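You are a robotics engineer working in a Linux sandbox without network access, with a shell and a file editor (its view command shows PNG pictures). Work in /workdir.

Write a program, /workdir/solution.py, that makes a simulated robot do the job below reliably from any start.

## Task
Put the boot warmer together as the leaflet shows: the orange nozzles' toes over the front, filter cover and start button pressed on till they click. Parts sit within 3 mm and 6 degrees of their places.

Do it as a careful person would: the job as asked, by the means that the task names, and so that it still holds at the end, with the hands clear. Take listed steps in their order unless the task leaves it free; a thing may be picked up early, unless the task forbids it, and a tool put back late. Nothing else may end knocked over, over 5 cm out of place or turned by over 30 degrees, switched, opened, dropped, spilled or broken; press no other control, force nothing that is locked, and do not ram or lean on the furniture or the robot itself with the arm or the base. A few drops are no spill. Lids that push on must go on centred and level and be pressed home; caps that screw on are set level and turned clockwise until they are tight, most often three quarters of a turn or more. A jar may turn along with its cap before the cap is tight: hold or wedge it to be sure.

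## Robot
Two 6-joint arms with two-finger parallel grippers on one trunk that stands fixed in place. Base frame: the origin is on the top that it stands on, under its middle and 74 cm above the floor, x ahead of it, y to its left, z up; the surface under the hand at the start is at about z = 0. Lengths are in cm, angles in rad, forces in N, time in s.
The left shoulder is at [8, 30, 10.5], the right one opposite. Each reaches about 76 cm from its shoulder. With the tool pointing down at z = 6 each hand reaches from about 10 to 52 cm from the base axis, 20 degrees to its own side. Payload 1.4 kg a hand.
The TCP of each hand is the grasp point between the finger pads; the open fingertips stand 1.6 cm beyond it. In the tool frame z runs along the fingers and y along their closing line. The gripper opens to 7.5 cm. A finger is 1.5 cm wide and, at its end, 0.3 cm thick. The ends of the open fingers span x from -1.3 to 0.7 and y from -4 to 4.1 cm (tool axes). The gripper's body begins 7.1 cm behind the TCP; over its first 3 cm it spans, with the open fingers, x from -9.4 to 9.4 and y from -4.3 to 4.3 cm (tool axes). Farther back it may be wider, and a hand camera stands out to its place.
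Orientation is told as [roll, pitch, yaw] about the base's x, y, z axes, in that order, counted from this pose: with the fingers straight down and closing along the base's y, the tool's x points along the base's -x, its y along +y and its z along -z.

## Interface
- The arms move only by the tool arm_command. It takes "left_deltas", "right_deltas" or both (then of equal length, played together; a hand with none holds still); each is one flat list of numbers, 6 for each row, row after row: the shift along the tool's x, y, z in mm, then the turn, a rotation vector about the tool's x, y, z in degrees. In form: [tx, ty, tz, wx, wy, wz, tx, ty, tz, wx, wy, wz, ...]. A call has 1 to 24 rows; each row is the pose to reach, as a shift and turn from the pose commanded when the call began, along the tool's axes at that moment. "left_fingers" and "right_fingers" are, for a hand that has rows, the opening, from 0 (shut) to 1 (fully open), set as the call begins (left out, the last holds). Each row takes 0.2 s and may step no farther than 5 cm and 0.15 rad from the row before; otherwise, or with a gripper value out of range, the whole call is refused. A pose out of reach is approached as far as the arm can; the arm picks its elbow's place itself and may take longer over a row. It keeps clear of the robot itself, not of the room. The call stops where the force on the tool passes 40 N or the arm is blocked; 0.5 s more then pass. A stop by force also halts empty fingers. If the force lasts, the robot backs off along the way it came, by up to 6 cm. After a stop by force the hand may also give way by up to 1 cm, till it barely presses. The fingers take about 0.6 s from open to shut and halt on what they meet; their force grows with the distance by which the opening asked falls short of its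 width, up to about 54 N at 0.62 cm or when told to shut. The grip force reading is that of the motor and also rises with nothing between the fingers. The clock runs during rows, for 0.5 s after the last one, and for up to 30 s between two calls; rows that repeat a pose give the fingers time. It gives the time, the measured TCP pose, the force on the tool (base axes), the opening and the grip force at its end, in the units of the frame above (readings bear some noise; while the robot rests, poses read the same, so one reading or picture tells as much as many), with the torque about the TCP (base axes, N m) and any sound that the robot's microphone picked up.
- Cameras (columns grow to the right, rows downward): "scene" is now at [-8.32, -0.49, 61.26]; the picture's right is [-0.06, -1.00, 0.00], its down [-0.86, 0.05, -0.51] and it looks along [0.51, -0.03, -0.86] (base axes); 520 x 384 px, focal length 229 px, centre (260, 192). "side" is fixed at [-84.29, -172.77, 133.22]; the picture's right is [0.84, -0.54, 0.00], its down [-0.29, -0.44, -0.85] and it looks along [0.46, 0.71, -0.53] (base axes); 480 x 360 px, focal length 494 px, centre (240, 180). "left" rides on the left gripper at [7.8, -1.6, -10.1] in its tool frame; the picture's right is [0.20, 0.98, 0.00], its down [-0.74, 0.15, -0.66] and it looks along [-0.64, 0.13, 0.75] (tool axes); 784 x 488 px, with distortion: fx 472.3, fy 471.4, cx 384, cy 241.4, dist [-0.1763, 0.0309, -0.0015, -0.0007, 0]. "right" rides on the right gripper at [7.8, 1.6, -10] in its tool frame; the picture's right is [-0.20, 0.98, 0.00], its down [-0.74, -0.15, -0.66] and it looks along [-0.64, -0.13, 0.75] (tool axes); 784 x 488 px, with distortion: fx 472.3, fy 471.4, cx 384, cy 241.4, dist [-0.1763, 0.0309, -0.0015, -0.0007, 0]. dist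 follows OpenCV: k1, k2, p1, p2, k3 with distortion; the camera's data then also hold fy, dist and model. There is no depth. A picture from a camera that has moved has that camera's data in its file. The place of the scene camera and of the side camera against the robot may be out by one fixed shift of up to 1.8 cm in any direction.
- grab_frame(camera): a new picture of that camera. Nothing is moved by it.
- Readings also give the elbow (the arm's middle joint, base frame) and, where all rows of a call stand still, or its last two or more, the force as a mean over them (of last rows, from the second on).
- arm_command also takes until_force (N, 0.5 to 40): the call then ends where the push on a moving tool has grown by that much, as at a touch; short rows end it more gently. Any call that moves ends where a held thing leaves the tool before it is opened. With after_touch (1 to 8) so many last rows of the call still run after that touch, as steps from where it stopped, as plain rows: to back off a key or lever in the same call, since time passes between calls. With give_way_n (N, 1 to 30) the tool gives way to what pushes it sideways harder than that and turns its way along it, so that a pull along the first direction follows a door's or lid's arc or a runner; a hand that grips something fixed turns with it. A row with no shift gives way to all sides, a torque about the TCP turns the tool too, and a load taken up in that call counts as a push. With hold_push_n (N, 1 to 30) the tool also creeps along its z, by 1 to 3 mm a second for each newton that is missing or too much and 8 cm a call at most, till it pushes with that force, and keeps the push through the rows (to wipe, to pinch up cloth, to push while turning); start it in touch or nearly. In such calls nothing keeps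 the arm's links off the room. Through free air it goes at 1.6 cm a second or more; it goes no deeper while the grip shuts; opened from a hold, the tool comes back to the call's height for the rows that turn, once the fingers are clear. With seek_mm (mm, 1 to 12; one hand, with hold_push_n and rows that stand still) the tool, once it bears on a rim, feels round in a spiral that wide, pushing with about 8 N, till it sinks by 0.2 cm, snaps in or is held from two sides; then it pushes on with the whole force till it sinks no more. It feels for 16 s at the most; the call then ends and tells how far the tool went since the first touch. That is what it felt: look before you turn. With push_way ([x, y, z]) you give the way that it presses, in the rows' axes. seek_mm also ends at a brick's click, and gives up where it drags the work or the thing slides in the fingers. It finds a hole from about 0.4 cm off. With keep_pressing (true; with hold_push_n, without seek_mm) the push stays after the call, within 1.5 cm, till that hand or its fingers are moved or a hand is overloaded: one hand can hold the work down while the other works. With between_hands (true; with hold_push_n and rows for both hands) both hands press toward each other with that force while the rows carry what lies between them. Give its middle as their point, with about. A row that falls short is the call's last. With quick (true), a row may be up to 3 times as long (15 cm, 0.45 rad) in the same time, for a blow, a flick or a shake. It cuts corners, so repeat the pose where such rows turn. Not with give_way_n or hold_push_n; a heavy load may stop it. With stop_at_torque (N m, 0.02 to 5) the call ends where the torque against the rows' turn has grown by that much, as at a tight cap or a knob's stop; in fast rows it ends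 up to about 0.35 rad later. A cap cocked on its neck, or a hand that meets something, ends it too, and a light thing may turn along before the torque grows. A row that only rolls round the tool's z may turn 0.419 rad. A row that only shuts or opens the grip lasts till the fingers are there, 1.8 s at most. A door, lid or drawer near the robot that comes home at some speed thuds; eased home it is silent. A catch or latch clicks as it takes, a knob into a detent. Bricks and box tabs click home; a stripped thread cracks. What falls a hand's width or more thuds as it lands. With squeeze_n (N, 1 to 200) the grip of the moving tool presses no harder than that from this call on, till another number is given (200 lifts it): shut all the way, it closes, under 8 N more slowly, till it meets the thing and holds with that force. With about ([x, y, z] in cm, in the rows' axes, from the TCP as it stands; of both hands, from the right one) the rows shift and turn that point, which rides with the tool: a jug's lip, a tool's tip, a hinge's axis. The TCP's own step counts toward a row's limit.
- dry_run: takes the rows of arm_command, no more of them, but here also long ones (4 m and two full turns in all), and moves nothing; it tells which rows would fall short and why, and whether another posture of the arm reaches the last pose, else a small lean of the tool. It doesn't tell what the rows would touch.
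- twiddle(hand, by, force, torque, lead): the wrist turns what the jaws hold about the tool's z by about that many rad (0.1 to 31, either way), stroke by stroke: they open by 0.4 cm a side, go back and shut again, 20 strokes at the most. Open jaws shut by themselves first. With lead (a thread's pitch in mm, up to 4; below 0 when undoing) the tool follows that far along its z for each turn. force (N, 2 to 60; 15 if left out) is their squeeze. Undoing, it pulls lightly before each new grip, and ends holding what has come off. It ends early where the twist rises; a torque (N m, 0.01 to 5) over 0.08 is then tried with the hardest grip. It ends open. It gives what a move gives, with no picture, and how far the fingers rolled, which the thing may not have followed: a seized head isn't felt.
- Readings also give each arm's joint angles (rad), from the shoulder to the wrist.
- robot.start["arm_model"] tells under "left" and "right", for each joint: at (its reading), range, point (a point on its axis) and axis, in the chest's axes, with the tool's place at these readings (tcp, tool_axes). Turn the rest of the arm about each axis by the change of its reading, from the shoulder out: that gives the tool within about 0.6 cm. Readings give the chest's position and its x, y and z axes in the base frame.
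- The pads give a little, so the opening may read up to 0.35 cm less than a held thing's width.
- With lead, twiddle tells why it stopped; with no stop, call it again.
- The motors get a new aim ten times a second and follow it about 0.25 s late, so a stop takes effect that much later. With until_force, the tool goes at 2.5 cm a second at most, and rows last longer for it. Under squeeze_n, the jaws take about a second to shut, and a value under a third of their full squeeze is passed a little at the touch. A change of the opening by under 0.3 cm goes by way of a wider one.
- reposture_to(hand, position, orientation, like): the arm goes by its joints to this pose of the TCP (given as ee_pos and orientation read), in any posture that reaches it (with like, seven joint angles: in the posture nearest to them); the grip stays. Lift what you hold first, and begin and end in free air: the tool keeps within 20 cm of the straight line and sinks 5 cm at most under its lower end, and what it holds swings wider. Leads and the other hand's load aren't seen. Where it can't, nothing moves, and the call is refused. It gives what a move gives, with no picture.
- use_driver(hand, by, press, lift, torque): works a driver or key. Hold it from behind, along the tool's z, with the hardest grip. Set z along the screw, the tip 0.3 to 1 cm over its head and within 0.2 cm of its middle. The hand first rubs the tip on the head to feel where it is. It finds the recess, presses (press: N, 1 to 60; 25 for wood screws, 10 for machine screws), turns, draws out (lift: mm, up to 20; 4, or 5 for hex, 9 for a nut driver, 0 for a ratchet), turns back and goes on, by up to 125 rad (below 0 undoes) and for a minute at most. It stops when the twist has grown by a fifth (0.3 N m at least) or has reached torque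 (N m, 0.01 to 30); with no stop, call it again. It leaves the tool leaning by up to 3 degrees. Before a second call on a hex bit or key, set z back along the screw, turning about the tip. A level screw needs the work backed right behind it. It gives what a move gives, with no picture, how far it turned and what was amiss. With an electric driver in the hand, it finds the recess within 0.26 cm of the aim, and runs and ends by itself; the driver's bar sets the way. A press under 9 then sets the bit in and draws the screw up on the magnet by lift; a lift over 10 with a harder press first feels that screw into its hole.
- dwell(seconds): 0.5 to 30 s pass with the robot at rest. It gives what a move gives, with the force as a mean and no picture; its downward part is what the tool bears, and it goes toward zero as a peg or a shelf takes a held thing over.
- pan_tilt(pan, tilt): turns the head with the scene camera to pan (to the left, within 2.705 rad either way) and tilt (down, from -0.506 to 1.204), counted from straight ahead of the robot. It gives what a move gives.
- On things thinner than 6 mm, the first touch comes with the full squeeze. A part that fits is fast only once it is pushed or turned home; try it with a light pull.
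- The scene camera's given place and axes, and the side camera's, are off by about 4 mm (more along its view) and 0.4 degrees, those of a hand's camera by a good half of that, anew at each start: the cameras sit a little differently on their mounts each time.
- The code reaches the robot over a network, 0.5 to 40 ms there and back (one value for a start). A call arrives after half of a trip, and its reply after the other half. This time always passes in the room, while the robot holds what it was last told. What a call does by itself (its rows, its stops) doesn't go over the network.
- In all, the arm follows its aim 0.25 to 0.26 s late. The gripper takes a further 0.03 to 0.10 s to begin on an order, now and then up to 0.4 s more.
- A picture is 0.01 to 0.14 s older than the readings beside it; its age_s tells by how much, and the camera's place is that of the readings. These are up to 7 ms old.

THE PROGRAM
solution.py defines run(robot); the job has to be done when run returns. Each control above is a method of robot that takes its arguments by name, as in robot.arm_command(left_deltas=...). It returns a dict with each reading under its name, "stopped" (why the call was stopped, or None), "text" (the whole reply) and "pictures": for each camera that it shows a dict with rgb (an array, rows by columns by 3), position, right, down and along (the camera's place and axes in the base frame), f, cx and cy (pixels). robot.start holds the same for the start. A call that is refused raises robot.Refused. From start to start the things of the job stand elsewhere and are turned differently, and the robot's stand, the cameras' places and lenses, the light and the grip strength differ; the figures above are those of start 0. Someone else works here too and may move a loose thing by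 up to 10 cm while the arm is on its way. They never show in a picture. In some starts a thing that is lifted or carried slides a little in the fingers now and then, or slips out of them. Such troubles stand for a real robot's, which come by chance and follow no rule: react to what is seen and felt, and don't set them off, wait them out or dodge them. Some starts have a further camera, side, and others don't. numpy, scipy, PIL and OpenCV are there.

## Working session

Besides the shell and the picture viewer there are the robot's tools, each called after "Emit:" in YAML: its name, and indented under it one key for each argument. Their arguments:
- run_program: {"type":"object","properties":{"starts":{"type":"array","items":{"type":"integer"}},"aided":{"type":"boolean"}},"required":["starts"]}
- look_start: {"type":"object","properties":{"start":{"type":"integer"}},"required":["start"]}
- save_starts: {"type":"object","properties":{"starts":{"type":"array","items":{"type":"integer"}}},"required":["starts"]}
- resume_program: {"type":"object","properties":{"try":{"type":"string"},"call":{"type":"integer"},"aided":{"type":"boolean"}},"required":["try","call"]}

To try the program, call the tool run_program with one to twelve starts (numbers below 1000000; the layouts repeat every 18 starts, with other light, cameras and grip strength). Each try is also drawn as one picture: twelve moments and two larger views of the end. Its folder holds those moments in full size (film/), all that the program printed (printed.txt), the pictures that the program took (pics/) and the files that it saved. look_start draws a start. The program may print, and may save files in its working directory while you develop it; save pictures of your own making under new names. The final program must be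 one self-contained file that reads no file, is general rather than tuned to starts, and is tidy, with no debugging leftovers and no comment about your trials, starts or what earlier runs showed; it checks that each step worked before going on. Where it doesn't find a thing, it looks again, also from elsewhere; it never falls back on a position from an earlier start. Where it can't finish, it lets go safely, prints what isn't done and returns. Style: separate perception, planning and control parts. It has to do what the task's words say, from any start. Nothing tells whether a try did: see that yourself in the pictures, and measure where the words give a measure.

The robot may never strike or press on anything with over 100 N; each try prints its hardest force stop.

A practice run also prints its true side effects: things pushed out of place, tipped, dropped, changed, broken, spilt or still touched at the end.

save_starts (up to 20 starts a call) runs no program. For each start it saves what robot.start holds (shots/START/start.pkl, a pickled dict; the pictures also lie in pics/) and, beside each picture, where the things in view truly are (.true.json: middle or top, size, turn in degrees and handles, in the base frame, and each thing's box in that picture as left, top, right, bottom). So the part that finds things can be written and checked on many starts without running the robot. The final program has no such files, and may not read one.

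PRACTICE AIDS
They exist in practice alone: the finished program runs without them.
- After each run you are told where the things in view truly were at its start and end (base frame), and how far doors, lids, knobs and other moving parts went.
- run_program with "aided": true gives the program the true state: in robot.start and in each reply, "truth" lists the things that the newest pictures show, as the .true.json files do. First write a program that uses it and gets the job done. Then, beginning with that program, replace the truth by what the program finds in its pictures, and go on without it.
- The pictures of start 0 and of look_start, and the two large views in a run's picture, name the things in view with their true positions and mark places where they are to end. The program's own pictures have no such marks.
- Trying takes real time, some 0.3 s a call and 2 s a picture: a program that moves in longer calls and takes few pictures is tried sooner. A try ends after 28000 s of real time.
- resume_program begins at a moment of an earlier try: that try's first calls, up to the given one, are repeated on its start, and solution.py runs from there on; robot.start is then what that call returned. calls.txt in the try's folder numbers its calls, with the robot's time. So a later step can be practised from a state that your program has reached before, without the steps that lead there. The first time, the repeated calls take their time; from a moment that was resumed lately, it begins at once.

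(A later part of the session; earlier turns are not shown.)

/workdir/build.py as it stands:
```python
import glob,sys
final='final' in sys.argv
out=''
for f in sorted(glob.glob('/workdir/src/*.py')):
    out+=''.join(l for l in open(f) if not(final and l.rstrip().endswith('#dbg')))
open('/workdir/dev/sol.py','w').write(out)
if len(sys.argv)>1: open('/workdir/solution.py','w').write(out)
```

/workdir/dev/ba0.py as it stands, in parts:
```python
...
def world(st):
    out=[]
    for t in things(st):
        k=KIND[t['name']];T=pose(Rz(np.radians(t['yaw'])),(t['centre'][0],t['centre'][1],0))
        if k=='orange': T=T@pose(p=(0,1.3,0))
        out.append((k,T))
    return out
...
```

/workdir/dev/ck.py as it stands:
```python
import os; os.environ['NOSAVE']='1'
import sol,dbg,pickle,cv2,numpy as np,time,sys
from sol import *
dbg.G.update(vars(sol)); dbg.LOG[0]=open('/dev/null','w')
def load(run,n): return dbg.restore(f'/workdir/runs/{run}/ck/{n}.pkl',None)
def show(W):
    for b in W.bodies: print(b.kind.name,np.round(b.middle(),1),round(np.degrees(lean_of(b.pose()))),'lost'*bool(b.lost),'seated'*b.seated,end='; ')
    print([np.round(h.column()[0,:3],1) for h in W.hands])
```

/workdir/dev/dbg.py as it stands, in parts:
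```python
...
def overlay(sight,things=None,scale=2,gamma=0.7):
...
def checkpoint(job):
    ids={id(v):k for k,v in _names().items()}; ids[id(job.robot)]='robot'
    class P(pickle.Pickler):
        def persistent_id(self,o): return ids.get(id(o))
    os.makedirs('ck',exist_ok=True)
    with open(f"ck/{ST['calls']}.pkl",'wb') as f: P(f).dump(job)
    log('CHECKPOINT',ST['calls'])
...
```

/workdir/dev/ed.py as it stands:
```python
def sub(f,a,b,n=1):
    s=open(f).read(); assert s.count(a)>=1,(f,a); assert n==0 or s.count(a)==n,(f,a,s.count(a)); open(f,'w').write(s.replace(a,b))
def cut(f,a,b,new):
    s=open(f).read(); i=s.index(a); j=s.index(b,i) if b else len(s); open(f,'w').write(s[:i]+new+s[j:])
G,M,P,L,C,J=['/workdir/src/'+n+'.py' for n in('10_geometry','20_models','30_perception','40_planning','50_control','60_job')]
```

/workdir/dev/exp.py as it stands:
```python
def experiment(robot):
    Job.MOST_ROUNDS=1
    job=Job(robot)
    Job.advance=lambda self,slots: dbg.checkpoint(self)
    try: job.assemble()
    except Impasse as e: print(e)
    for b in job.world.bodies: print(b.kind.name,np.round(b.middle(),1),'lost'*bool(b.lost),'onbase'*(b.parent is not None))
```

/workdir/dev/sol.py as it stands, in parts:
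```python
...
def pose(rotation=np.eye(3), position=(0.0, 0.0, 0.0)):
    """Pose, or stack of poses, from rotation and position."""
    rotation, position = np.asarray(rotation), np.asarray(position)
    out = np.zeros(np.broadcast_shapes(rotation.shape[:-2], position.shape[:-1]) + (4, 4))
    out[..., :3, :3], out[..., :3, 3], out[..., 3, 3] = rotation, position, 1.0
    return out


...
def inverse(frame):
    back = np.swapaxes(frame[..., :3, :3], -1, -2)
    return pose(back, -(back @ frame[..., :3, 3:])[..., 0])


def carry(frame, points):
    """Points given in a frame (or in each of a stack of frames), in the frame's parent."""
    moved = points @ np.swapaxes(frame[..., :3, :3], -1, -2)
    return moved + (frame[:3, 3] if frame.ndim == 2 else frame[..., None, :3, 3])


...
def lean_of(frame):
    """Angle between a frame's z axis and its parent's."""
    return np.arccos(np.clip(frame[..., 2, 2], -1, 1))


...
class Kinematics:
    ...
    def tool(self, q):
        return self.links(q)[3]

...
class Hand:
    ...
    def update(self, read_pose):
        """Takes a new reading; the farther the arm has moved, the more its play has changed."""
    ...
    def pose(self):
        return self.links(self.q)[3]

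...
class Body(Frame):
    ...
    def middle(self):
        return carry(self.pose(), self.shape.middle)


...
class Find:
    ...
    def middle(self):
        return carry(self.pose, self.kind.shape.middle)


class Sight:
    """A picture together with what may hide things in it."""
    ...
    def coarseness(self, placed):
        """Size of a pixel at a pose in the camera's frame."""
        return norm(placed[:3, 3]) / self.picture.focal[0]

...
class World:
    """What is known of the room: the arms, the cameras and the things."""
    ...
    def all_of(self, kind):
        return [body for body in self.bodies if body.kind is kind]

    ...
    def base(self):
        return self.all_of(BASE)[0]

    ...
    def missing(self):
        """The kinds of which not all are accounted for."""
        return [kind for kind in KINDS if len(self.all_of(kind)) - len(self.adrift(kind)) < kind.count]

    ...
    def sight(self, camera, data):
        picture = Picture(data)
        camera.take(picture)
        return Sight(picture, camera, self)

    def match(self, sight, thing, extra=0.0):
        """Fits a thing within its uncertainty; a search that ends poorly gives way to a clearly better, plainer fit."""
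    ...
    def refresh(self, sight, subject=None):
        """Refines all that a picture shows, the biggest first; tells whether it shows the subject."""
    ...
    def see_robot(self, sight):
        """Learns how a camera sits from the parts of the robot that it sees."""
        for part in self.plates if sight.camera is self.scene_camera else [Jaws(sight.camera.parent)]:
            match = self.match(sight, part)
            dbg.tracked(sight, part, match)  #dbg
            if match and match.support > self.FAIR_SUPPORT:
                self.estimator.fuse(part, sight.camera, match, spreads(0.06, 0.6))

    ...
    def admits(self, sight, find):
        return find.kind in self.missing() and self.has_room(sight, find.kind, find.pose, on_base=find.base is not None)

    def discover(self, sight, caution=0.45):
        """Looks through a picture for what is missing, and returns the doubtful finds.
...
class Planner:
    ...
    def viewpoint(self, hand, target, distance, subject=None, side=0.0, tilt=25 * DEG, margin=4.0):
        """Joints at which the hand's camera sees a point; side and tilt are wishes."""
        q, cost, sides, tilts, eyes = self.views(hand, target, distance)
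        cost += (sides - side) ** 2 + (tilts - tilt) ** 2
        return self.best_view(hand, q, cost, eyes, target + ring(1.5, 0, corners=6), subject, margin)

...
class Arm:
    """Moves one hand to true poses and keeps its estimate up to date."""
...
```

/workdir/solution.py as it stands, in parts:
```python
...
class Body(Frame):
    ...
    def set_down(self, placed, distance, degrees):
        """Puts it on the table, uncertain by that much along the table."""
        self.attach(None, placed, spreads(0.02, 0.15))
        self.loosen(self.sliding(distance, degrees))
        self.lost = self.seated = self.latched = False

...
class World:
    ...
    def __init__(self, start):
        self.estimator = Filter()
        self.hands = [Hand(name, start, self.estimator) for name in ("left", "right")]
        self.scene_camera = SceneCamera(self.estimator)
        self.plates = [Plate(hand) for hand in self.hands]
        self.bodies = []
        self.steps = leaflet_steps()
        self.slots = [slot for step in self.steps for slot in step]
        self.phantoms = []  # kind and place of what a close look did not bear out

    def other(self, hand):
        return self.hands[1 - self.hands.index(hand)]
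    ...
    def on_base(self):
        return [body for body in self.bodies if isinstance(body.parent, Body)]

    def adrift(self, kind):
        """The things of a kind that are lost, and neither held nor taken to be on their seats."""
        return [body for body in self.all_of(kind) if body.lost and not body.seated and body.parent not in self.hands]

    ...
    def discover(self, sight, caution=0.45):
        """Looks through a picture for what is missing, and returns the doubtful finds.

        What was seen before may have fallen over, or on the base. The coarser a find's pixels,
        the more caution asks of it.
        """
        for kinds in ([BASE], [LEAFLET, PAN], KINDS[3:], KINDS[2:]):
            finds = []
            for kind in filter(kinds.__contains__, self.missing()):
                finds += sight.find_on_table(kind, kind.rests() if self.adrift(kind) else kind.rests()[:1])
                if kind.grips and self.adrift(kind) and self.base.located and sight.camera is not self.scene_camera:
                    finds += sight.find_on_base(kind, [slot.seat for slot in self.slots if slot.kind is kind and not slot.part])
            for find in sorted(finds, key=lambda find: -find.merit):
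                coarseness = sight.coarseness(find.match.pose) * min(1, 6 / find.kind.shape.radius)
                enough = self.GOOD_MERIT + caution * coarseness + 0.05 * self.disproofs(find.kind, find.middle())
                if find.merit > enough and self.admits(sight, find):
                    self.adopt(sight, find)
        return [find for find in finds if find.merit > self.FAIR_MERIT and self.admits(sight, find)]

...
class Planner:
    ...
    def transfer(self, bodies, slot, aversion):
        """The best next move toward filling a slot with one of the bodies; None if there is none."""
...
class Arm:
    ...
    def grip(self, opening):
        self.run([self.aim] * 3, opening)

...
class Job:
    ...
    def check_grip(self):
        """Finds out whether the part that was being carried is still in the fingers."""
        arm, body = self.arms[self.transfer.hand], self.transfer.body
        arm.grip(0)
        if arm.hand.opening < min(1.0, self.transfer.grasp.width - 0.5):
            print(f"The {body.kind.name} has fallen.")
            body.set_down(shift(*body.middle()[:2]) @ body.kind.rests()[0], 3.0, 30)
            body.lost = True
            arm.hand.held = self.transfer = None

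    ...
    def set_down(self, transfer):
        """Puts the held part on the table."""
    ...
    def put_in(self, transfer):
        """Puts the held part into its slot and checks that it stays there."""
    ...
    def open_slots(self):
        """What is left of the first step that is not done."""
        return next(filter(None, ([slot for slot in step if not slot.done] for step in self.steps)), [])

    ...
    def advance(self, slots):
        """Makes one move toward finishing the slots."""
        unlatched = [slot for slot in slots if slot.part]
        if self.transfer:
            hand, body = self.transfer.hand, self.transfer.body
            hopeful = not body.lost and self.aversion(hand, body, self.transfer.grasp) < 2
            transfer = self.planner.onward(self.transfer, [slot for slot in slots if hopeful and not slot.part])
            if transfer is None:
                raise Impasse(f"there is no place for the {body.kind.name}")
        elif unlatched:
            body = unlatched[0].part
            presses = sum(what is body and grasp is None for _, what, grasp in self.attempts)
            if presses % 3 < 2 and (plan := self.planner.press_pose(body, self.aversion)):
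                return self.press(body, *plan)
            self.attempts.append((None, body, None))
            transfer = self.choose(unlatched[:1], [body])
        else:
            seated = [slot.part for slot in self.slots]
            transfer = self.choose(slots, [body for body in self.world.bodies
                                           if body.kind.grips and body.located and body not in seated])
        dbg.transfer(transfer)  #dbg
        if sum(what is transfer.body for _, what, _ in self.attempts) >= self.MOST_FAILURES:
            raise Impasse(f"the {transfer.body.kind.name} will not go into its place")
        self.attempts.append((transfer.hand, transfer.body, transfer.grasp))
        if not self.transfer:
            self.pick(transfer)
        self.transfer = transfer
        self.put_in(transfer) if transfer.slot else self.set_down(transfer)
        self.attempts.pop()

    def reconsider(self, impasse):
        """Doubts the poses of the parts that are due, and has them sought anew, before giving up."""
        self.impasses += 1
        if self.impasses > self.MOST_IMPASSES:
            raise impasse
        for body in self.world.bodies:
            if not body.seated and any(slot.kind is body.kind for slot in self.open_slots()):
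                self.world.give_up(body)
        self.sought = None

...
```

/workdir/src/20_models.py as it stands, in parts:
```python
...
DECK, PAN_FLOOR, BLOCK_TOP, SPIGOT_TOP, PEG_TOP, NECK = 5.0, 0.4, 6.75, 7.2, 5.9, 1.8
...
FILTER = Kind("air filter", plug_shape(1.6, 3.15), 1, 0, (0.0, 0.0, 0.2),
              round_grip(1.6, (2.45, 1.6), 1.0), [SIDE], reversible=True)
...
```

View /workdir/v/m.png

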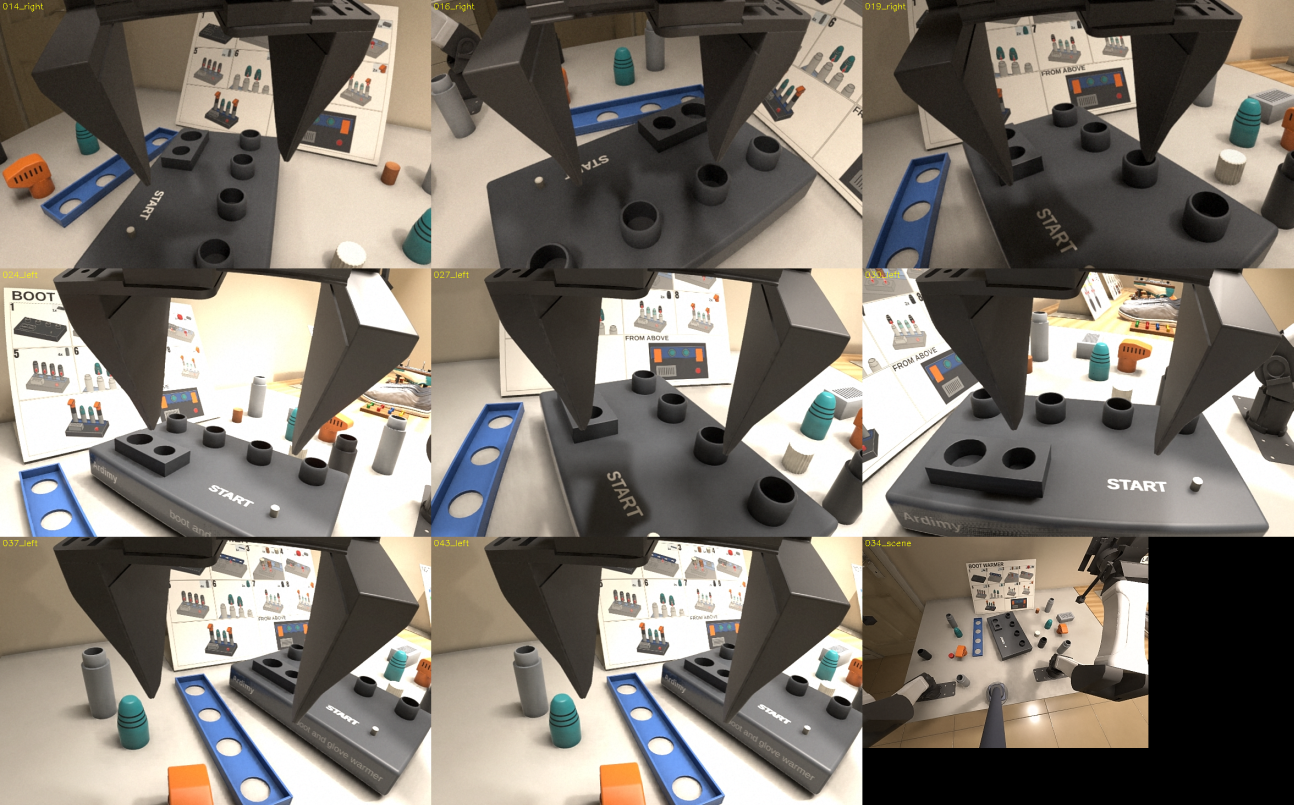

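```bash
cd /workdir; sed -n 1,400p src/30_perception.py
```

```text
# ======================================================================================
# Perception
# ======================================================================================

def spreads(shifts, degrees):
    """Covariance of a twist from the standard deviations of its shifts and turns."""
    return np.diag(np.r_[np.broadcast_to(shifts, 3), np.broadcast_to(degrees, 3) * DEG] ** 2)


def reframe(covariance, frame):
    """Covariance of a twist in a frame, as that of the same twist in the frame's parent."""
    return adjoint(frame) @ covariance @ adjoint(frame).T


class Picture:
    """A camera's picture with its lens; points are given in the camera's frame."""

    GAMMA = 1.4  # blur is even in this power of the pixel values, so edges lie where they seem to

    def __init__(self, data):
        self.rgb = data["rgb"].astype(np.float32)
        self.size = np.array(self.rgb.shape[1::-1])
        self.focal = np.array([data["f"], data.get("fy", data["f"])])
        self.centre = np.array([data["cx"], data["cy"]])
        self.lens = np.array(data.get("dist", np.zeros(5)))
        axes = np.array([data["right"], data["down"], data["along"]]).T
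        self.stated_pose = pose(Rotation.from_matrix(axes).as_matrix(), data["position"])
        self.smooth = cv2.GaussianBlur((self.rgb / 255) ** self.GAMMA, (0, 0), 0.7)
        self.edge_maps = {}

    def project(self, points):
        """Pixels of points; those behind or far beside the camera fall outside the picture."""
        depth = np.maximum(points[..., 2], 1e-3)
        x, y = points[..., 0] / depth, points[..., 1] / depth
        if self.lens.any():
            k1, k2, p1, p2, k3 = self.lens
            r = np.minimum(x * x + y * y, 2.0)
            gain = 1 + r * (k1 + r * (k2 + r * k3))
            x, y = x * gain + 2 * p1 * x * y + p2 * (r + 2 * x * x), y * gain + 2 * p2 * x * y + p1 * (r + 2 * y * y)
        return np.stack([x, y], -1) * self.focal + self.centre

    def trace(self, points, steps):
        """Pixels of edge samples, the edges' normals there and the samples' lengths in pixels."""
        pixels = self.project(points)
        along = (self.project(points + 0.05 * steps) - pixels) / 0.05
        return pixels, unit(along)[..., ::-1] * [-1, 1], norm(along)

    def contains(self, pixels, border=3):
        return ((pixels > border) & (pixels < self.size - 1 - border)).all(-1)

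    def cells(self, pixels):
        """Row and column indices of pixels, kept within the picture."""
        whole = np.clip(pixels + 0.5, 0, self.size - 1).astype(int)
        return whole[..., 1], whole[..., 0]

    def edge_map(self, blur):
        """How clearly an edge runs through each pixel, for eight directions of its normal."""
        if not self.edge_maps:
            image = cv2.GaussianBlur(np.log(self.rgb + 40), (0, 0), 1.1)
            dx, dy = cv2.Sobel(image, -1, 1, 0, scale=1 / 8), cv2.Sobel(image, -1, 0, 1, scale=1 / 8)
            channel = np.argmax(dx * dx + dy * dy, 2)[..., None]
            dx, dy = np.take_along_axis(dx, channel, 2), np.take_along_axis(dy, channel, 2)
            power = dx * dx + dy * dy + 1e-12
            angles = np.arange(8, dtype=np.float32) * np.pi / 8
            aligned = (dx * np.cos(angles) + dy * np.sin(angles)) ** 2 / power
            aligned = aligned * aligned * aligned
            sharp = aligned * aligned * power / (power + 0.02 ** 2)
            self.edge_maps[0] = sharp - 0.7 * sharp.mean(2, keepdims=True)
        if blur not in self.edge_maps:
            self.edge_maps[blur] = cv2.GaussianBlur(self.edge_maps[0], (0, 0), blur) * max(blur, 1.5)
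        return self.edge_maps[blur]

    def edginess(self, pixels, normals, blur):
        direction = np.round(np.arctan2(normals[..., 1], normals[..., 0]) * 8 / np.pi).astype(int) % 8
        return self.edge_map(blur)[(*self.cells(pixels), direction)] * self.contains(pixels, 0)

    def nearest_edges(self, pixels, normals, shades, sigma):
        """Offset along each normal to the likeliest edge, and that edge's contrast."""
        reach = np.ceil(2.5 * sigma + 1)
        offsets = np.arange(-reach - 1.5, reach + 1.6, 0.5)
        lines = pixels[:, None] + normals[:, None] * offsets[:, None]
        profile = 0
        for aside in (-1.5, 0, 1.5):
            grid = (lines + aside * normals[:, None, ::-1] * [1, -1]).astype(np.float32)
            profile = profile + cv2.remap(self.smooth, grid, None, cv2.INTER_LINEAR, borderMode=cv2.BORDER_REPLICATE) / 3
        change = profile[:, 2:] - profile[:, :-2]
        slope = norm(change)
        before, here, after = slope[:, :-2], slope[:, 1:-1], slope[:, 2:]
        peak = (here > before) & (here >= after) & (change[:, 1:-1].sum(2) * shades[:, None] >= 0)
        places = offsets[2:-2] + 0.25 * (before - after) / np.minimum(before - 2 * here + after, -1e-9) * peak
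        logs = np.log(profile ** (1 / self.GAMMA) * 255 + 40)
        contrast = norm(logs[:, 3:-1] - logs[:, 1:-3]) / np.sqrt(3) * peak
        best = np.arange(len(pixels)), np.argmax(edge_weight(places, contrast, sigma), 1)
        return places[best], contrast[best]


def edge_weight(offset, contrast, sigma):
    clear = contrast ** 2 / (contrast ** 2 + 0.02 ** 2) * np.sqrt(np.minimum(contrast / 0.12, 1))
    return clear * np.exp(-0.5 * (offset / sigma) ** 2)


class Filter:
    """Error-state Kalman filter; each owner of a block of the state applies its own corrections."""

    def __init__(self):
        self.covariance = np.zeros((0, 0))
        self.owners = []

    def __len__(self):
        return len(self.covariance)

    def enrol(self, owner, size):
        block = slice(len(self), len(self) + size)
        self.covariance = np.pad(self.covariance, (0, size))
        self.owners.append((owner, block))
        return block

    def stir(self, block, noise, keep=1.0):
        """Keeps that share of a block's error and adds fresh noise to it."""
        self.covariance[block] *= keep
        self.covariance[:, block] *= keep
        self.covariance[block, block] += noise

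    def sensitivity(self, thing, observer):
        """How the thing's pose as the observer has it (a twist in its own frame) follows the state."""
        return adjoint(inverse(thing.pose())) @ (thing.jacobian() - observer.jacobian())

    def uncertainty(self, thing, observer):
        sensitivity = self.sensitivity(thing, observer)
        return sensitivity @ self.covariance @ sensitivity.T

    def fuse(self, thing, observer, match, floor):
        """Takes in a match of the thing in the observer's picture, trusting it no more than the floor."""
        soften = np.linalg.inv(np.eye(6) + match.information @ floor)
        information, pull = soften @ match.information, soften @ match.pull
        applied = np.zeros(len(self))
        for _ in range(3):
            sensitivity = self.sensitivity(thing, observer)
            gap = to_twist(inverse(thing.pose()) @ observer.pose() @ match.pose) + sensitivity @ applied
            link = self.covariance @ sensitivity.T
            gain = link @ np.linalg.inv(np.eye(6) + information @ sensitivity @ link)
            step = gain @ (information @ gap + pull) - applied
            for owner, block in self.owners:
                owner.correct(step[block])
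            applied += step
        self.covariance -= gain @ information @ link.T
        self.covariance = (self.covariance + self.covariance.T) / 2


class Hand:
    """Where an arm truly is: its readings, corrected by its estimated errors."""

    OFFSET, SAG, STAND, PLAY = (slice(6 * i, 6 * i + 6) for i in range(4))
    PLAY_NOISE = np.diag(np.array([0.13, 0.13, 0.16, 0.22, 0.28, 0.22]) * DEG) ** 2

    def __init__(self, name, start, estimator):
        self.name, self.estimator = name, estimator
        self.kinematics = Kinematics(start["arm_model"][name], np.array(start["chest position"]))
        self.errors = np.zeros(24)
        self.errors[self.SAG] = np.array([0, 0.07, 0.15, 0.45, 1.0, 0]) * DEG
        self.block = estimator.enrol(self, 24)
        self.read_pose = self.pose_in(start)
        self.q = self.kinematics.joints(self.read_pose)
        self.opening, self.held = FULL_OPENING, None
        self.barred = []  # joint readings that the robot would not take
        estimator.stir(self.block, self.first_covariance())
        self.camera = HandCamera(self, inverse(self.read_pose) @ Picture(start["pictures"][name]).stated_pose)

    def first_covariance(self):
        """The joints may be far out, but together they leave the fingertips near their readings."""
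        sigmas = np.r_[np.full(6, 3.0 * DEG), np.array([0, 0.05, 0.1, 0.3, 0.8, 0]) * DEG,
                       np.full(3, 1.5), np.full(3, 0.7 * DEG), np.sqrt(np.diag(self.PLAY_NOISE))]
        covariance = np.diag(sigmas ** 2)
        x, y, _ = self.kinematics.origin
        for azimuth, distance in itertools.product((-0.8, 0.0, 0.8), (25, 42)):
            spot = shift(x + distance * np.cos(azimuth), y + distance * np.sin(azimuth), 8)
            rates = self.rates(self.kinematics.joints(spot @ hand_pose(azimuth, 0.3)))
            rates = (adjoint(inverse(spot)) @ rates)[:3]
            link = covariance @ rates.T
            covariance -= link @ np.linalg.solve(rates @ link + 2.5 ** 2 * np.eye(3), link.T)
        return covariance

    def doubt(self):
        """Opens the estimate of its errors to revision."""
        self.estimator.stir(self.block, 0.15 * self.first_covariance())

    def pose_in(self, reading):
        rotation = Rotation.from_euler("xyz", reading[self.name + "_orientation"]).as_matrix()
        return pose(rotation @ FINGERS_DOWN, reading[self.name + "_ee_pos"])

    def update(self, read_pose):
        """Takes a new reading; the farther the arm has moved, the more its play has changed."""
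        q = max((self.kinematics.joints(read_pose, way) for way in (1, -1)), key=self.kinematics.slack)
        travel = np.abs(q - self.q).max()
        if travel > 0.003:
            keep = 0.85 * np.exp(-travel / 0.4)
            self.errors[self.PLAY] *= keep
            self.estimator.stir(slice(self.block.stop - 6, self.block.stop), (1 - keep ** 2) * self.PLAY_NOISE, keep)
        self.read_pose, self.q = read_pose, q

    def bend(self, q, errors):
        return errors[..., self.OFFSET] + errors[..., self.PLAY] + errors[..., self.SAG] * self.kinematics.gravity_torque(q)

    def stand(self, errors):
        return shift(*self.kinematics.origin) @ from_twist(errors[..., self.STAND]) @ shift(*-self.kinematics.origin)

    def links(self, q, errors=None):
        """True frames of the links at these joint readings; the error of the stand spares the upper arm."""
        errors = self.errors if errors is None else errors
        upper, *others = self.kinematics.links(q + self.bend(q, errors))
        return [upper] + [self.stand(errors) @ link for link in others]

    def joints(self, tool):
        """Joint readings at which the tool truly has these poses."""
        true = self.kinematics.joints(inverse(self.stand(self.errors)) @ tool)
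        return true - self.bend(true - self.bend(true, self.errors), self.errors)

    def pose(self):
        return self.links(self.q)[3]

    def rates(self, q):
        changed = self.links(q, self.errors + 1e-5 * np.eye(24))[3]
        return to_twist(changed @ inverse(self.links(q)[3])).T / 1e-5

    def jacobian(self):
        jacobian = np.zeros((6, len(self.estimator)))
        jacobian[:, self.block] = self.rates(self.q)
        return jacobian

    def correct(self, step):
        self.errors += step

    def balls(self, q):
        """Centres of the balls that cover the arm and its camera, and their radii."""
        links = self.links(q)
        centres = [carry(link, balls[:, :3]) for link, balls in zip(links, LINK_BALLS)]
        centres.append(carry(links[3], self.camera.local[None, :3, 3]))
        return np.concatenate(centres, -2), np.r_[np.vstack(LINK_BALLS)[:, 3], CAMERA_RADIUS]

    def fist(self, q):
        """Centre and radius of a ball that covers the fingers."""
        return carry(self.links(q)[3], np.array([[-1.5, 0, -3.0]])), np.array([5.5])

    def column(self):
        """Balls that cover the arm's fixed column."""
        x, y, _ = self.kinematics.origin
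        return balls_along((x, y, 1.5), (x, y, 7), 4.0)

    def foot(self):
        """Balls that cover the room which the robot keeps free round the column and its plate."""
        x, y, _ = self.kinematics.origin
        return np.vstack([self.column(), balls_along((x, y - 8, 3), (x, y + 8, 3), 4.0)])

    def fingers(self):
        return [Finger(self, side) for side in FINGERS]


class Frame:
    """Something with an uncertain pose in its parent (in the room, if it has none)."""

    def __init__(self, estimator):
        self.estimator, self.block = estimator, estimator.enrol(self, 6)
        self.parent, self.local = None, np.eye(4)

    def attach(self, parent, local, covariance):
        self.parent, self.local = parent, local
        self.estimator.stir(self.block, covariance, keep=0.0)

    def loosen(self, covariance):
        self.estimator.stir(self.block, covariance)

    def pose(self):
        return self.local if self.parent is None else self.parent.pose() @ self.local

    def jacobian(self):
        jacobian = np.zeros((6, len(self.estimator))) if self.parent is None else self.parent.jacobian()
        jacobian[:, self.block] += adjoint(self.pose())
        return jacobian

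    def correct(self, step):
        self.local = self.local @ from_twist(step)


class HandCamera(Frame):
    def __init__(self, hand, mount):
        super().__init__(hand.estimator)
        self.name, self.mount = hand.name, mount
        self.attach(hand, mount, spreads(0.2, 0.25))

    def take(self, picture):
        self.parent.update(picture.stated_pose @ inverse(self.mount))


class SceneCamera(Frame):
    """The head's camera: off by a fixed shift in the room and by a twist on its mount."""

    def __init__(self, estimator):
        super().__init__(estimator)
        self.name, self.stated = "scene", np.eye(4)
        self.attach(Frame(estimator), np.eye(4), spreads((0.35, 0.35, 0.6), 0.4))
        self.parent.loosen(spreads(0.8, 0.0))

    def take(self, picture):
        self.local = picture.stated_pose @ inverse(self.stated) @ self.local
        self.stated = picture.stated_pose


class Finger:
    """A finger, which may hide things."""

    def __init__(self, hand, side):
        self.hand, self.shape, self.local = hand, FINGERS[side], shift(y=side * hand.opening / 2)

    def pose(self):
        return self.hand.pose() @ self.local


class Jaws:
    """A hand's fingers in the view of its camera, which tell how that camera sits."""

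    def __init__(self, hand):
        self.shape, self.pose, self.jacobian = jaws_shape(hand.opening), hand.pose, hand.jacobian


class Plate(Frame):
    """The plate under an arm: a landmark that ties what the cameras see to the robot's own frame."""

    def __init__(self, hand):
        super().__init__(hand.estimator)
        self.shape = PLATE
        self.attach(None, shift(*hand.kinematics.origin[:2]), spreads(0.1, 0.3))


class Body(Frame):
    """A thing on the table, in a hand or in its place on the base."""

    def __init__(self, kind, estimator):
        super().__init__(estimator)
        self.kind, self.shape = kind, kind.shape
        self.lost = self.doubted = self.seated = self.latched = False

    @property
    def located(self):
        """Whether neither it nor the base that carries it is lost."""
        return not self.lost and not (isinstance(self.parent, Body) and self.parent.lost)

    def set_down(self, placed, distance, degrees):
        """Puts it on the table, uncertain by that much along the table."""
        self.attach(None, placed, spreads(0.02, 0.15))
        self.loosen(self.sliding(distance, degrees))
        self.lost = self.seated = self.latched = False

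    def pin(self, base, seat):
        """Takes it to sit on a seat in the base's frame, where it has little play but to turn."""
        yaw = yaw_of(inverse(base.pose() @ seat) @ self.pose())
        keyed = self.kind.symmetry == 2
        self.attach(base, seat @ turn("z", np.pi * np.round(yaw / np.pi) if keyed else yaw),
                    spreads((0.05, 0.05, 0.06), (0.2, 0.2, 0.4 if keyed else 4)))
        self.lost, self.seated = False, True

    def sliding(self, distance, degrees):
        """Covariance of a slide along the table."""
        return reframe(spreads((distance, distance, 0), (0, 0, degrees)), pose(self.pose()[:3, :3].T))

    def slack(self):
        """Covariance of how it may move unseen: in the fingers, on the base or along the table."""
        if isinstance(self.parent, Hand):
            return reframe(spreads((0.5, 0.05, 0.5), (0.5, 6, 0.5)), inverse(self.local))
        if self.parent is not None or lean_of(self.pose()) > 0.1:
            return reframe(spreads(0.5, 5), shift(*self.shape.middle))
        return self.sliding(1.0, min(8, 50 / self.shape.radius))

    def middle(self):
        return carry(self.pose(), self.shape.middle)


@dataclass
class Match:
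    """A shape fitted to a picture's edges."""
    pose: np.ndarray         # in the camera's frame
    information: np.ndarray  # what the edges tell of a twist of that pose
    pull: np.ndarray         # the information times the twist that the edges alone ask for
    support: float           # share of the outline in view that lies on edges
    shown: float             # share of the outline that is in view


@dataclass
class Find:
    """Something in a picture that may be a missing thing."""
    kind: Kind
    merit: float
    pose: np.ndarray   # in the room
    match: Match
    base: Body = None  # given if it lies on that rather than on the table

    def middle(self):
        return carry(self.pose, self.kind.shape.middle)
```

```bash
cd /workdir; sed -n 646,664p src/30_perception.py; cat src/50_control.py; grep "^FOUND" runs/047_start270/log.txt | head -1 | cut -c400-
```

```text
                 for guess in self.guesses(kind, rest, carry(base.pose(), spots), 3)]
        rated += [self.rate(kind, base.pose() @ seat @ shift(z=height), share * slack, screens)
                  for seat in seats for height, share in ((0, 0.02), (1, 0.3), (2, 1.0))]
        placed = [(merit, self.camera.pose() @ match.pose, match) for merit, match in rated if match]
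        return [Find(kind, merit - 0.03 - 0.02 * lean_of(found), found, match, base) for merit, found, match in placed]


class World:
    """What is known of the room: the arms, the cameras and the things."""

    GOOD_SUPPORT, FAIR_SUPPORT, POOR_SUPPORT = 0.72, 0.55, 0.42
    GOOD_MERIT, FAIR_MERIT = 0.68, 0.45

    def __init__(self, start):
        self.estimator = Filter()
        self.hands = [Hand(name, start, self.estimator) for name in ("left", "right")]
        self.scene_camera = SceneCamera(self.estimator)
        self.plates = [Plate(hand) for hand in self.hands]
        self.bodies = []


# ======================================================================================
# Control
# ======================================================================================

class Setback(Exception):
    """Something did not go as planned; the job looks again and goes on from what it finds."""


class Impasse(Exception):
    """The job cannot go on."""


class Arm:
    """Moves one hand to true poses and keeps its estimate up to date."""

    ROWS_PER_CALL, LONGEST_ROW, WIDEST_ROW = 24, 3.5, 0.12
    STIFFNESS = np.array([80.0, 80.0, 80.0, 10.0, 10.0, 10.0])  # of the joints, in N m per rad
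    PARKED = np.array([-0.45, -0.6, 1.8, 0.5, np.pi / 2, 0.0])
    SQUEEZE = 40

    def __init__(self, robot, hand, planner):
        self.robot, self.hand, self.planner, self.name = robot, hand, planner, hand.name
        self.aim = hand.read_pose

    def run(self, aims, opening=None):
        """Runs rows given as poses of the kind that the motors read."""
        options = {"squeeze_n": self.SQUEEZE} if opening == 0 else {}
        if opening is not None:
            options[self.name + "_fingers"] = float(np.clip(opening / FULL_OPENING, 0, 1))
        for first in range(0, len(aims), self.ROWS_PER_CALL):
            chunk = np.array(aims[first:first + self.ROWS_PER_CALL])
            rows = to_twist(inverse(self.aim) @ chunk) * np.repeat([10, 1 / DEG], 3)
            reply = self.robot.arm_command(**{self.name + "_deltas": rows.ravel().tolist()}, **options)
            narrowed = self.hand.opening - reply[self.name + "_opening"]
            self.hand.update(self.hand.pose_in(reply))
            self.hand.opening = reply[self.name + "_opening"]
            self.planner.world.hear(self.hand, str(reply.get("heard")))
            short = "out of reach" in reply["text"]
            self.aim = self.hand.read_pose if short or reply["stopped"] else chunk[-1]
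            far_short = short and norm(chunk[-1, :3, 3] - self.aim[:3, 3]) > 1.0
            if far_short:
                self.hand.barred.append(np.nan_to_num(self.hand.kinematics.joints(chunk[-1])))
            dbg.moved(self, reply, len(chunk), options)  #dbg
            if reply["stopped"]:
                raise Setback(f"the {self.name} arm was {reply['stopped']}")
            if "meet the other arm" in reply["text"]:
                for hand in self.planner.world.hands:
                    hand.barred += [] if hand.held else [hand.q]
                raise Setback("the arms are in each other's way")
            if far_short and first + len(chunk) < len(aims):
                raise Setback(f"the {self.name} arm cannot follow its path")
            if self.hand.held and opening is None and narrowed > 0.8:
                raise Setback(f"the {self.hand.held.kind.name} has slipped in the fingers")

    def rows_to(self, aim, step):
        change = to_twist(inverse(self.aim) @ aim)
        count = int(max(norm(change[:3]) / step, norm(change[3:]) / (0.05 * step))) + 1
        return list(between(self.aim, aim, np.arange(1, count + 1) / count))

    def joints_for(self, goal):
        q = self.hand.joints(goal)
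        if self.hand.kinematics.slack(q) < -0.02:
            raise Setback(f"the {self.name} arm cannot reach that far")
        return q

    def expect(self, goal, tolerance):
        """Makes sure that the tool has got near a true pose."""
        if norm(goal[:3, 3] - self.hand.pose()[:3, 3]) > tolerance:
            self.relax()
            raise Setback(f"the {self.name} arm was held up")

    def glide(self, goal, step=1.2, tolerance=1.5):
        """Moves the tool straight to a true pose, allowing for how the arm trails its aim now."""
        rows = self.rows_to(self.hand.kinematics.tool(self.joints_for(goal)) @ inverse(self.hand.read_pose) @ self.aim, step)
        self.run(rows + rows[-1:])
        self.expect(goal, tolerance)

    def settle(self, goal, tolerance, point=np.zeros(3), tries=3):
        """Repeats a move until the joints' friction has left a point of the tool within the tolerance."""
        for _ in range(tries):
            now = self.hand.pose()
            distance = norm((carry(goal, point) - carry(now, point)) * [1, 1, 0.5])
            if distance < tolerance and norm(to_twist(inverse(now) @ goal)[3:]) < 0.8 * DEG + tolerance / 10:
                break
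            self.glide(goal)
            if self.strained():
                self.relax()
                raise Setback(f"the {self.name} arm has met something")

    def travel(self, goal, opening=None):
        """Follows a free path to joint angles, the slower the tighter it is."""
        self.hand.opening = opening or self.hand.opening
        corners = self.planner.path(self.hand, goal)
        if corners is None:
            raise Setback(f"the {self.name} arm finds no free path")
        q = np.vstack([self.planner.segment(*pair, step=0.25) for pair in zip(corners, corners[1:])])
        tools = self.hand.kinematics.tool(q)
        steps = np.repeat(np.clip(self.planner.clearance_now(self.hand, q[::6]), 0.8, self.LONGEST_ROW), 6)[1:len(q)]
        changes = to_twist(inverse(tools[:-1]) @ tools[1:])
        progress = np.cumsum(np.maximum(norm(changes[:, :3]), norm(changes[:, 3:]) * self.LONGEST_ROW / self.WIDEST_ROW) / steps)
        marks = np.linspace(0, progress[-1], int(progress[-1]) + 2)[1:]
        rows = list(tools[1:][np.minimum(np.searchsorted(progress, marks), len(progress) - 1)])
        self.run(self.rows_to(rows[0], 2.4) + rows[1:] + rows[-1:], opening)
        self.expect(self.hand.links(goal)[3], 2.5)

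    def rise(self):
        """First move, before anything is known: up and back from the table."""
        start, origin = self.hand.read_pose, self.hand.kinematics.origin
        outward = unit((start[:3, 3] - origin) * [1, 1, 0])
        self.run(self.rows_to(shift(z=2.5) @ start, 1.5))
        high = shift(*origin[:2], 26) @ shift(*33 * outward) @ hand_pose(np.arctan2(*outward[1::-1]), 40 * DEG)
        self.run(self.rows_to(high, 2.0))

    def back_off(self):
        """Leaves a tight spot on a straight line."""
        if self.planner.clearance_now(self.hand, self.hand.q[None])[0] < 1.0:
            goal = self.planner.way_out(self.hand)
            if goal is not None:
                self.relax()
                self.glide(goal, 0.8)

    def park(self):
        """Gets out of the way; if it cannot, it stays until the other arm has made room."""
        if norm(self.hand.q - self.PARKED) > 0.15:
            try:
                self.back_off()
                self.travel(self.PARKED)
                self.renew_aim()
            except (Setback, self.robot.Refused) as setback:
                print(f"Setback: {setback}.")
                dbg.log("SETBACK in park", setback)  #dbg

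    def renew_aim(self):
        """Gives the aim as an absolute pose, since rows are relative and the robot may trim them without a word."""
        orientation = Rotation.from_matrix(self.aim[:3, :3] @ FINGERS_DOWN.T).as_euler("xyz")
        reply = self.robot.reposture_to(hand=self.name, position=self.aim[:3, 3].tolist(), orientation=orientation.tolist(),
                                        like=np.insert(self.hand.q, 2, 0.0).tolist())
        self.hand.update(self.hand.pose_in(reply))
        self.aim = self.hand.read_pose if reply["stopped"] else self.aim
        dbg.moved(self, reply, 0, {})  #dbg

    def grip(self, opening):
        self.run([self.aim] * 3, opening)

    def strained(self):
        """Whether the tool trails its aim by more than friction and weight account for."""
        lag = to_twist(inverse(self.aim) @ self.hand.read_pose)
        return norm(lag[:3]) > 1.1 or norm(lag[3:]) > 2.2 * DEG

    def relax(self):
        """Takes the aim back to where the tool is, if it pushes on something."""
        if self.strained():
            self.run(self.rows_to(self.hand.read_pose, 1.0))

    def push(self, force, point):
        """Sets the soft joints to press a point of the tool straight down with that force."""
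        kinematics = self.hand.kinematics
        heights = carry(kinematics.tool(self.hand.q + 1e-4 * np.eye(7, 6)), point[None])[:, 0, 2]
        levers = (heights[:6] - heights[6]) / 1e-4 / 100
        rows = self.rows_to(kinematics.tool(self.hand.q - force * levers / self.STIFFNESS), 0.6)
        self.run(rows + rows[-1:])
  5.2]t0 air[ 21.  -43.9   1.6]t0 MISSING []
```

```bash
cd /workdir/dev; cat > t_replay.py <<'E'
from ck import *
import json
from PIL import Image
run=sys.argv[1]; seed=int(sys.argv[2]) if len(sys.argv)>2 else 0
job=load('047_start270',4); W=job.world; P=job.planner
def data(n):
    d=json.load(open(f'/workdir/runs/{run}/pics/{n}.json')); d['rgb']=np.array(Image.open(f'/workdir/runs/{run}/pics/{n}.png').convert('RGB')); return d
def park():
    for h in W.hands: h.update(h.kinematics.tool(Arm.PARKED))
def rep(t):
    for b in W.all_of(FILTER): print(t,np.round(b.middle(),1),round(np.degrees(lean_of(b.pose()))),'lost'*bool(b.lost),'doubted'*bool(b.doubted),'onbase'*(b.parent is not None), np.round(carry(inverse(W.base.pose()),b.middle()),1), [k.name for k in W.missing()])
oa=World.adopt
def adopt(self,sight,find):
    if find.kind is FILTER: print('  adopt',round(find.merit,3),np.round(find.middle(),1),round(np.degrees(lean_of(find.pose))),find.base is not None,round(find.match.support,2),round(find.match.shown,2))
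    oa(self,sight,find)
World.adopt=adopt
park()
names=sorted(n[:-5] for n in os.listdir(f'/workdir/runs/{run}/pics') if n.endswith('.json') and not n.startswith('000'))
for n in names[:7]:
    cam=W.scene_camera if 'scene' in n else W.hands['right' in n].camera
    park()
    s=W.sight(cam,data(n)); W.refresh(s)
    W.see_robot(s); W.discover(s); rep(n)
    if 'scene' in n: over=s
park()
b=W.all_of(FILTER)[0]
print([P.viewpoint(h,b.middle(),30,b,0,margin=6.0) for h in W.hands])
print(W.base.shape.low,W.base.shape.high,DECK)
dbg.ST['calls']=900; os.chdir('/tmp'); dbg.checkpoint(job)
cv2.imwrite('/workdir/v/o.png',dbg.overlay(s,scale=1.2))
E
grep -n "^FILTER\|^[A-Z]* = Kind" ../src/20_models.py | cut -c1-150; python3 t_replay.py 046_start270
```

```text
167:FILTER_WELL, CEDAR_WELL, BLOCK, PEG = (-9.1, -4.8), (-4.7, -4.8), (-7.0, -4.8), (9.5, -5.0)
317:BASE = Kind("base", base_shape(), 1, 1, (-0.04, 0.06, -0.71), aliases=ONE_PITCH_OFF)
318:LEAFLET = Kind("leaflet", leaflet_shape(), 1, 1, (0.03, -0.05, -0.05))
319:PAN = Kind("drip pan", pan_shape(), 1, 2, (-0.27, 0.40, -0.58),
323:CEDAR = Kind("cedar cartridge", plug_shape(1.2, 3.185), 1, 0, (0.31, -0.28, -0.72),
325:FILTER = Kind("air filter", plug_shape(1.6, 3.15), 1, 0, (0.0, 0.0, 0.2),
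327:BUTTON = Kind("start button", button_shape(), 1, 0, (0.97, -0.07, -0.88), round_grip(1.4, (0.95,), 1.0), [SIDE, UP])
328:COVER = Kind("filter cover", cover_shape(), 1, 2, (-0.03, 0.04, -0.25),
330:GREY = Kind("grey tube", tube_shape(GREY_LENGTH), 4, 0, (-0.03, 0.02, -0.68),
332:BLACK = Kind("black tube", tube_shape(BLACK_LENGTH), 2, 0, (0.0, -0.01, -1.44),
334:TEAL = Kind("teal nozzle", teal_shape(), 2, 0, (-0.61, 0.05, -0.92),
336:ORANGE = Kind("orange nozzle", orange_shape(), 2, 1, (0.5, -0.5, -0.48),
  adopt 0.851 [ 21.  -43.9   1.6] 0 False 0.85 1.0
011_scene [ 21.1 -43.9   1.6] 0    [18.2 30.4  1.6] []
014_right [ 21.  -43.9   1.6] 0    [18.1 30.5  1.6] []
016_right [ 21.  -43.9   1.6] 0    [18.  30.4  1.7] []
019_right [ 21.  -43.9   1.6] 0    [18.  30.4  1.6] []
024_left [ 21.  -43.9   1.6] 0 lost   [18.  30.5  1.6] ['air filter']
027_left [ 21.1 -43.9   1.6] 0 lost   [18.  30.6  1.5] ['air filter']
030_left [ 21.1 -43.9   1.6] 0 lost   [18.  30.6  1.5] ['air filter']
[array([ 1.22031096,  0.60570763,  0.69741622,  1.36887252,  1.34111197, -0.3757346 ]), array([-0.22425531, -0.40489803,  1.93708494,  1.33004208,  1.77715257,  0.77401879])]
[-14.98        -8.98        -0.30222399] [14.98  8.98  7.2 ] 5.0
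```

```bash
cd /workdir/dev; cat > /tmp/p.py <<'E'
s=open('t_replay.py').read()
s=s.replace("park()\nnames=","""ob=Sight.find_on_base
def fob(self,kind,seats):
    f=sorted(ob(self,kind,seats),key=lambda f:-f.merit)
    for x in f[:3]: print('   cand',round(x.merit,3),np.round(x.middle(),1),np.round(carry(inverse(W.base.pose()),x.middle()),1),round(np.degrees(lean_of(x.pose))),round(x.match.support,2),round(x.match.shown,2),'enough',round(0.68+0.45*self.coarseness(x.match.pose),3),W.admits(self,x))
    return f
Sight.find_on_base=fob
ot=Sight.find_on_table
def fot(self,kind,rests):
    f=sorted(ot(self,kind,rests),key=lambda f:-f.merit)
    if kind is FILTER:
        for x in f[:3]: print('   table',round(x.merit,3),np.round(x.middle(),1),round(np.degrees(lean_of(x.pose))),round(x.match.support,2),round(x.match.shown,2),W.admits(self,x))
    return f
Sight.find_on_table=fot
park()
names=""")
open('t_replay.py','w').write(s)
E
python3 /tmp/p.py; python3 t_replay.py 046_start270
```

```text
   table 0.917 [23.2  8.   1.6] 0 0.97 0.8 False
   table 0.851 [ 21.  -43.9   1.6] 0 0.85 1.0 True
   table 0.839 [ 58.6 -48.3   1.6] 0 0.84 1.0 True
  adopt 0.851 [ 21.  -43.9   1.6] 0 False 0.85 1.0
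011_scene [ 21.1 -43.9   1.6] 0    [18.2 30.4  1.6] []
014_right [ 21.  -43.9   1.6] 0    [18.1 30.5  1.6] []
016_right [ 21.  -43.9   1.6] 0    [18.  30.4  1.7] []
019_right [ 21.  -43.9   1.6] 0    [18.  30.4  1.6] []
   table 0.699 [35.9  8.2  1.6] 0 0.7 0.72 False
   table 0.63 [ 27.8 -33.4   1.6] 90 0.66 0.76 True
   table 0.556 [ 27.7 -33.2   1.6] 90 0.59 0.76 True
   cand 0.571 [37.2 -2.1  7. ] [-6.2 -7.3  7. ] 3 0.6 0.78 enough 0.71 True
   cand 0.537 [45.6  2.8  2.7] [-15.4 -10.4   2.7] 17 0.57 1.0 enough 0.717 True
   cand 0.509 [ 23.7 -19.    7.5] [10.4  6.6  7.5] 91 0.91 0.32 enough 0.713 True
   table 0.687 [35.9  8.2  1.6] 0 0.69 0.72 False
   table 0.615 [ 27.8 -33.4   1.6] 90 0.65 0.76 True
   table 0.554 [ 27.7 -33.2   1.6] 90 0.59 0.76 True
   cand 0.577 [ 23.7 -19.    7.8] [10.4  6.6  7.8] 11 0.86 0.41 enough 0.713 True
   cand 0.564 [37.2 -2.1  7. ] [-6.1 -7.3  7. ] 3 0.6 0.77 enough 0.71 True
   cand 0.52 [ 23.7 -18.9   7.5] [10.4  6.5  7.5] 91 0.95 0.31 enough 0.713 True
024_left [ 21.  -43.9   1.6] 0 lost   [18.  30.5  1.6] ['air filter']
   table 0.641 [29.6  6.7  1.6] 0 0.64 0.88 False
   table 0.597 [ 30.5 -28.6   1.6] 0 0.6 1.0 True
   table 0.59 [ 49.2 -19.7   1.6] 0 0.61 0.67 True
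   cand 0.627 [ 48.8 -15.9   8.3] [-14.8   8.6   8.3] 13 0.75 1.0 enough 0.717 True
   cand 0.551 [46.   2.6  2.2] [-15.7 -10.1   2.2] 21 0.59 0.69 enough 0.716 True
   cand 0.53 [ 47.9 -15.9   8.6] [-13.9   8.4   8.6] 89 0.67 1.0 enough 0.716 True
   table 0.646 [29.6  6.7  1.6] 0 0.65 0.88 False
   table 0.606 [ 49.2 -19.7   1.6] 0 0.63 0.67 True
   table 0.597 [ 30.5 -28.6   1.6] 0 0.6 1.0 True
   cand 0.628 [ 48.8 -15.9   8.3] [-14.8   8.6   8.3] 13 0.75 1.0 enough 0.717 True
   cand 0.604 [45.8  2.7  2.3] [-15.6 -10.3   2.3] 21 0.64 0.77 enough 0.716 True
   cand 0.524 [ 40.8 -17.7   9.7] [-6.6  8.7  9.7] 38 0.57 1.0 enough 0.71 True
027_left [ 21.1 -43.9   1.6] 0 lost   [18.  30.6  1.5] ['air filter']
   table 0.449 [ 27.9 -65.9   1.6] 0 0.45 0.77 True
   table 0.437 [ 39.6 -38.7   1.6] 0 0.44 0.88 True
   table 0.427 [ 29.4 -66.3   1.6] 0 0.43 0.76 True
   cand 0.456 [48.6 -1.5  2.3] [-17.4  -5.4   2.3] 39 0.53 0.65 enough 0.708 True
   cand 0.448 [35.3 -8.3  8.6] [-3.  -1.4  8.6] 11 0.48 0.81 enough 0.701 True
   cand 0.38 [ 29.5 -18.2   7.3] [4.6 7.1 7.3] 39 0.45 0.63 enough 0.708 True
   table 0.452 [ 27.9 -65.9   1.6] 0 0.45 0.77 True
   table 0.444 [ 39.6 -38.6   1.6] 0 0.44 0.87 True
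   table 0.427 [ 53.6 -60.5   1.6] 0 0.43 0.86 True
   cand 0.436 [48.6 -1.6  2.3] [-17.4  -5.4   2.3] 39 0.51 0.64 enough 0.708 True
   cand 0.429 [35.3 -8.4  8.6] [-3.  -1.4  8.6] 11 0.46 0.82 enough 0.701 True
   cand 0.392 [ 29.4 -17.8   7.6] [4.6 6.6 7.6] 30 0.43 0.78 enough 0.708 True
030_left [ 21.1 -43.9   1.6] 0 lost   [18.  30.6  1.5] ['air filter']
[array([ 1.22031096,  0.60570763,  0.69741622,  1.36887252,  1.34111197, -0.3757346 ]), array([-0.22425531, -0.40489803,  1.93708494,  1.33004208,  1.77715257,  0.77401879])]
[-14.98        -8.98        -0.30222399] [14.98  8.98  7.2 ] 5.0
```

```bash
cd /workdir/dev; rm exp.py; cat > /tmp/e.py <<'E'
from ed import *
sub(P,"""        self.phantoms = []  # kind and place of what a close look did not bear out
""","""        self.phantoms = []  # kind and place of what a close look did not bear out
        self.handled = []   # the kinds that a hand has taken hold of
""")
sub(P,"""        What was seen before may have fallen over, or on the base. The coarser a find's pixels,
        the more caution asks of it.""","""        What was seen before may have fallen over, and what was handled may lie on the base.
        The coarser a find's pixels, the more caution asks of it.""")
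sub(P,"if kind.grips and self.adrift(kind) and self.base.located and sight.camera is not self.scene_camera:",
      "if kind in self.handled and self.adrift(kind) and self.base.located and sight.camera is not self.scene_camera:")
sub(J,"""        arm.grip(0)
        if not -0.5 < hand.opening""","""        self.world.handled.append(body.kind)
        arm.grip(0)
        if not -0.5 < hand.opening""")
sub(J,'''        """Doubts the poses of the parts that are due, and has them sought anew, before giving up."""''',
      '''        """Doubts the poses of the parts that are due or astray on the base, and has them sought anew, before giving up."""''')
sub(J,"""            if not body.seated and any(slot.kind is body.kind for slot in self.open_slots()):
""","""            if not body.seated and (body in self.world.on_base() or any(slot.kind is body.kind for slot in self.open_slots())):
""")
sub(J,"""        self.put_in(transfer) if transfer.slot else self.set_down(transfer)
        self.attempts.pop()
""","""        if transfer.slot:
            self.put_in(transfer)
            self.impasses = 0
        else:
            self.set_down(transfer)
        self.attempts.pop()
""")
E
PYTHONPATH=.:$PYTHONPATH python3 /tmp/e.py; cd ..; grep -n "^class Kind" -B2 -A22 src/20_models.py; python3 build.py final; awk 'length>130' solution.py; python3 dev/unused.py; python3 build.py dev
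```

```text
269-
270-@dataclass(eq=False)
271:class Kind:
272-    """A kind of thing.
273-
274-    symmetry: turns about z that leave it the same (0 for any turn).
275-    colour: its red/green and blue/green log ratios and its brightness, against the table.
276-    falls: the directions in its frame that can point down once it has fallen over.
277-    aliases: the poses, relative to its own, in which much of its outline still fits.
278-    """
279-    name: str
280-    shape: Shape
281-    count: int
282-    symmetry: int
283-    colour: tuple
284-    grips: list = field(default_factory=list)
285-    falls: list = field(default_factory=list)
286-    reversible: bool = False  # the same upside down
287-    aliases: tuple = ()
288-
289-    def turns(self, step=15 * DEG):
290-        """The poses, relative to its own, in which it looks the same."""
291-        count = self.symmetry or round(2 * np.pi / step)
292-        return turn("z", np.arange(count) * 2 * np.pi / count)
293-
unused ['_', '__len__']
undefined []
[]
```

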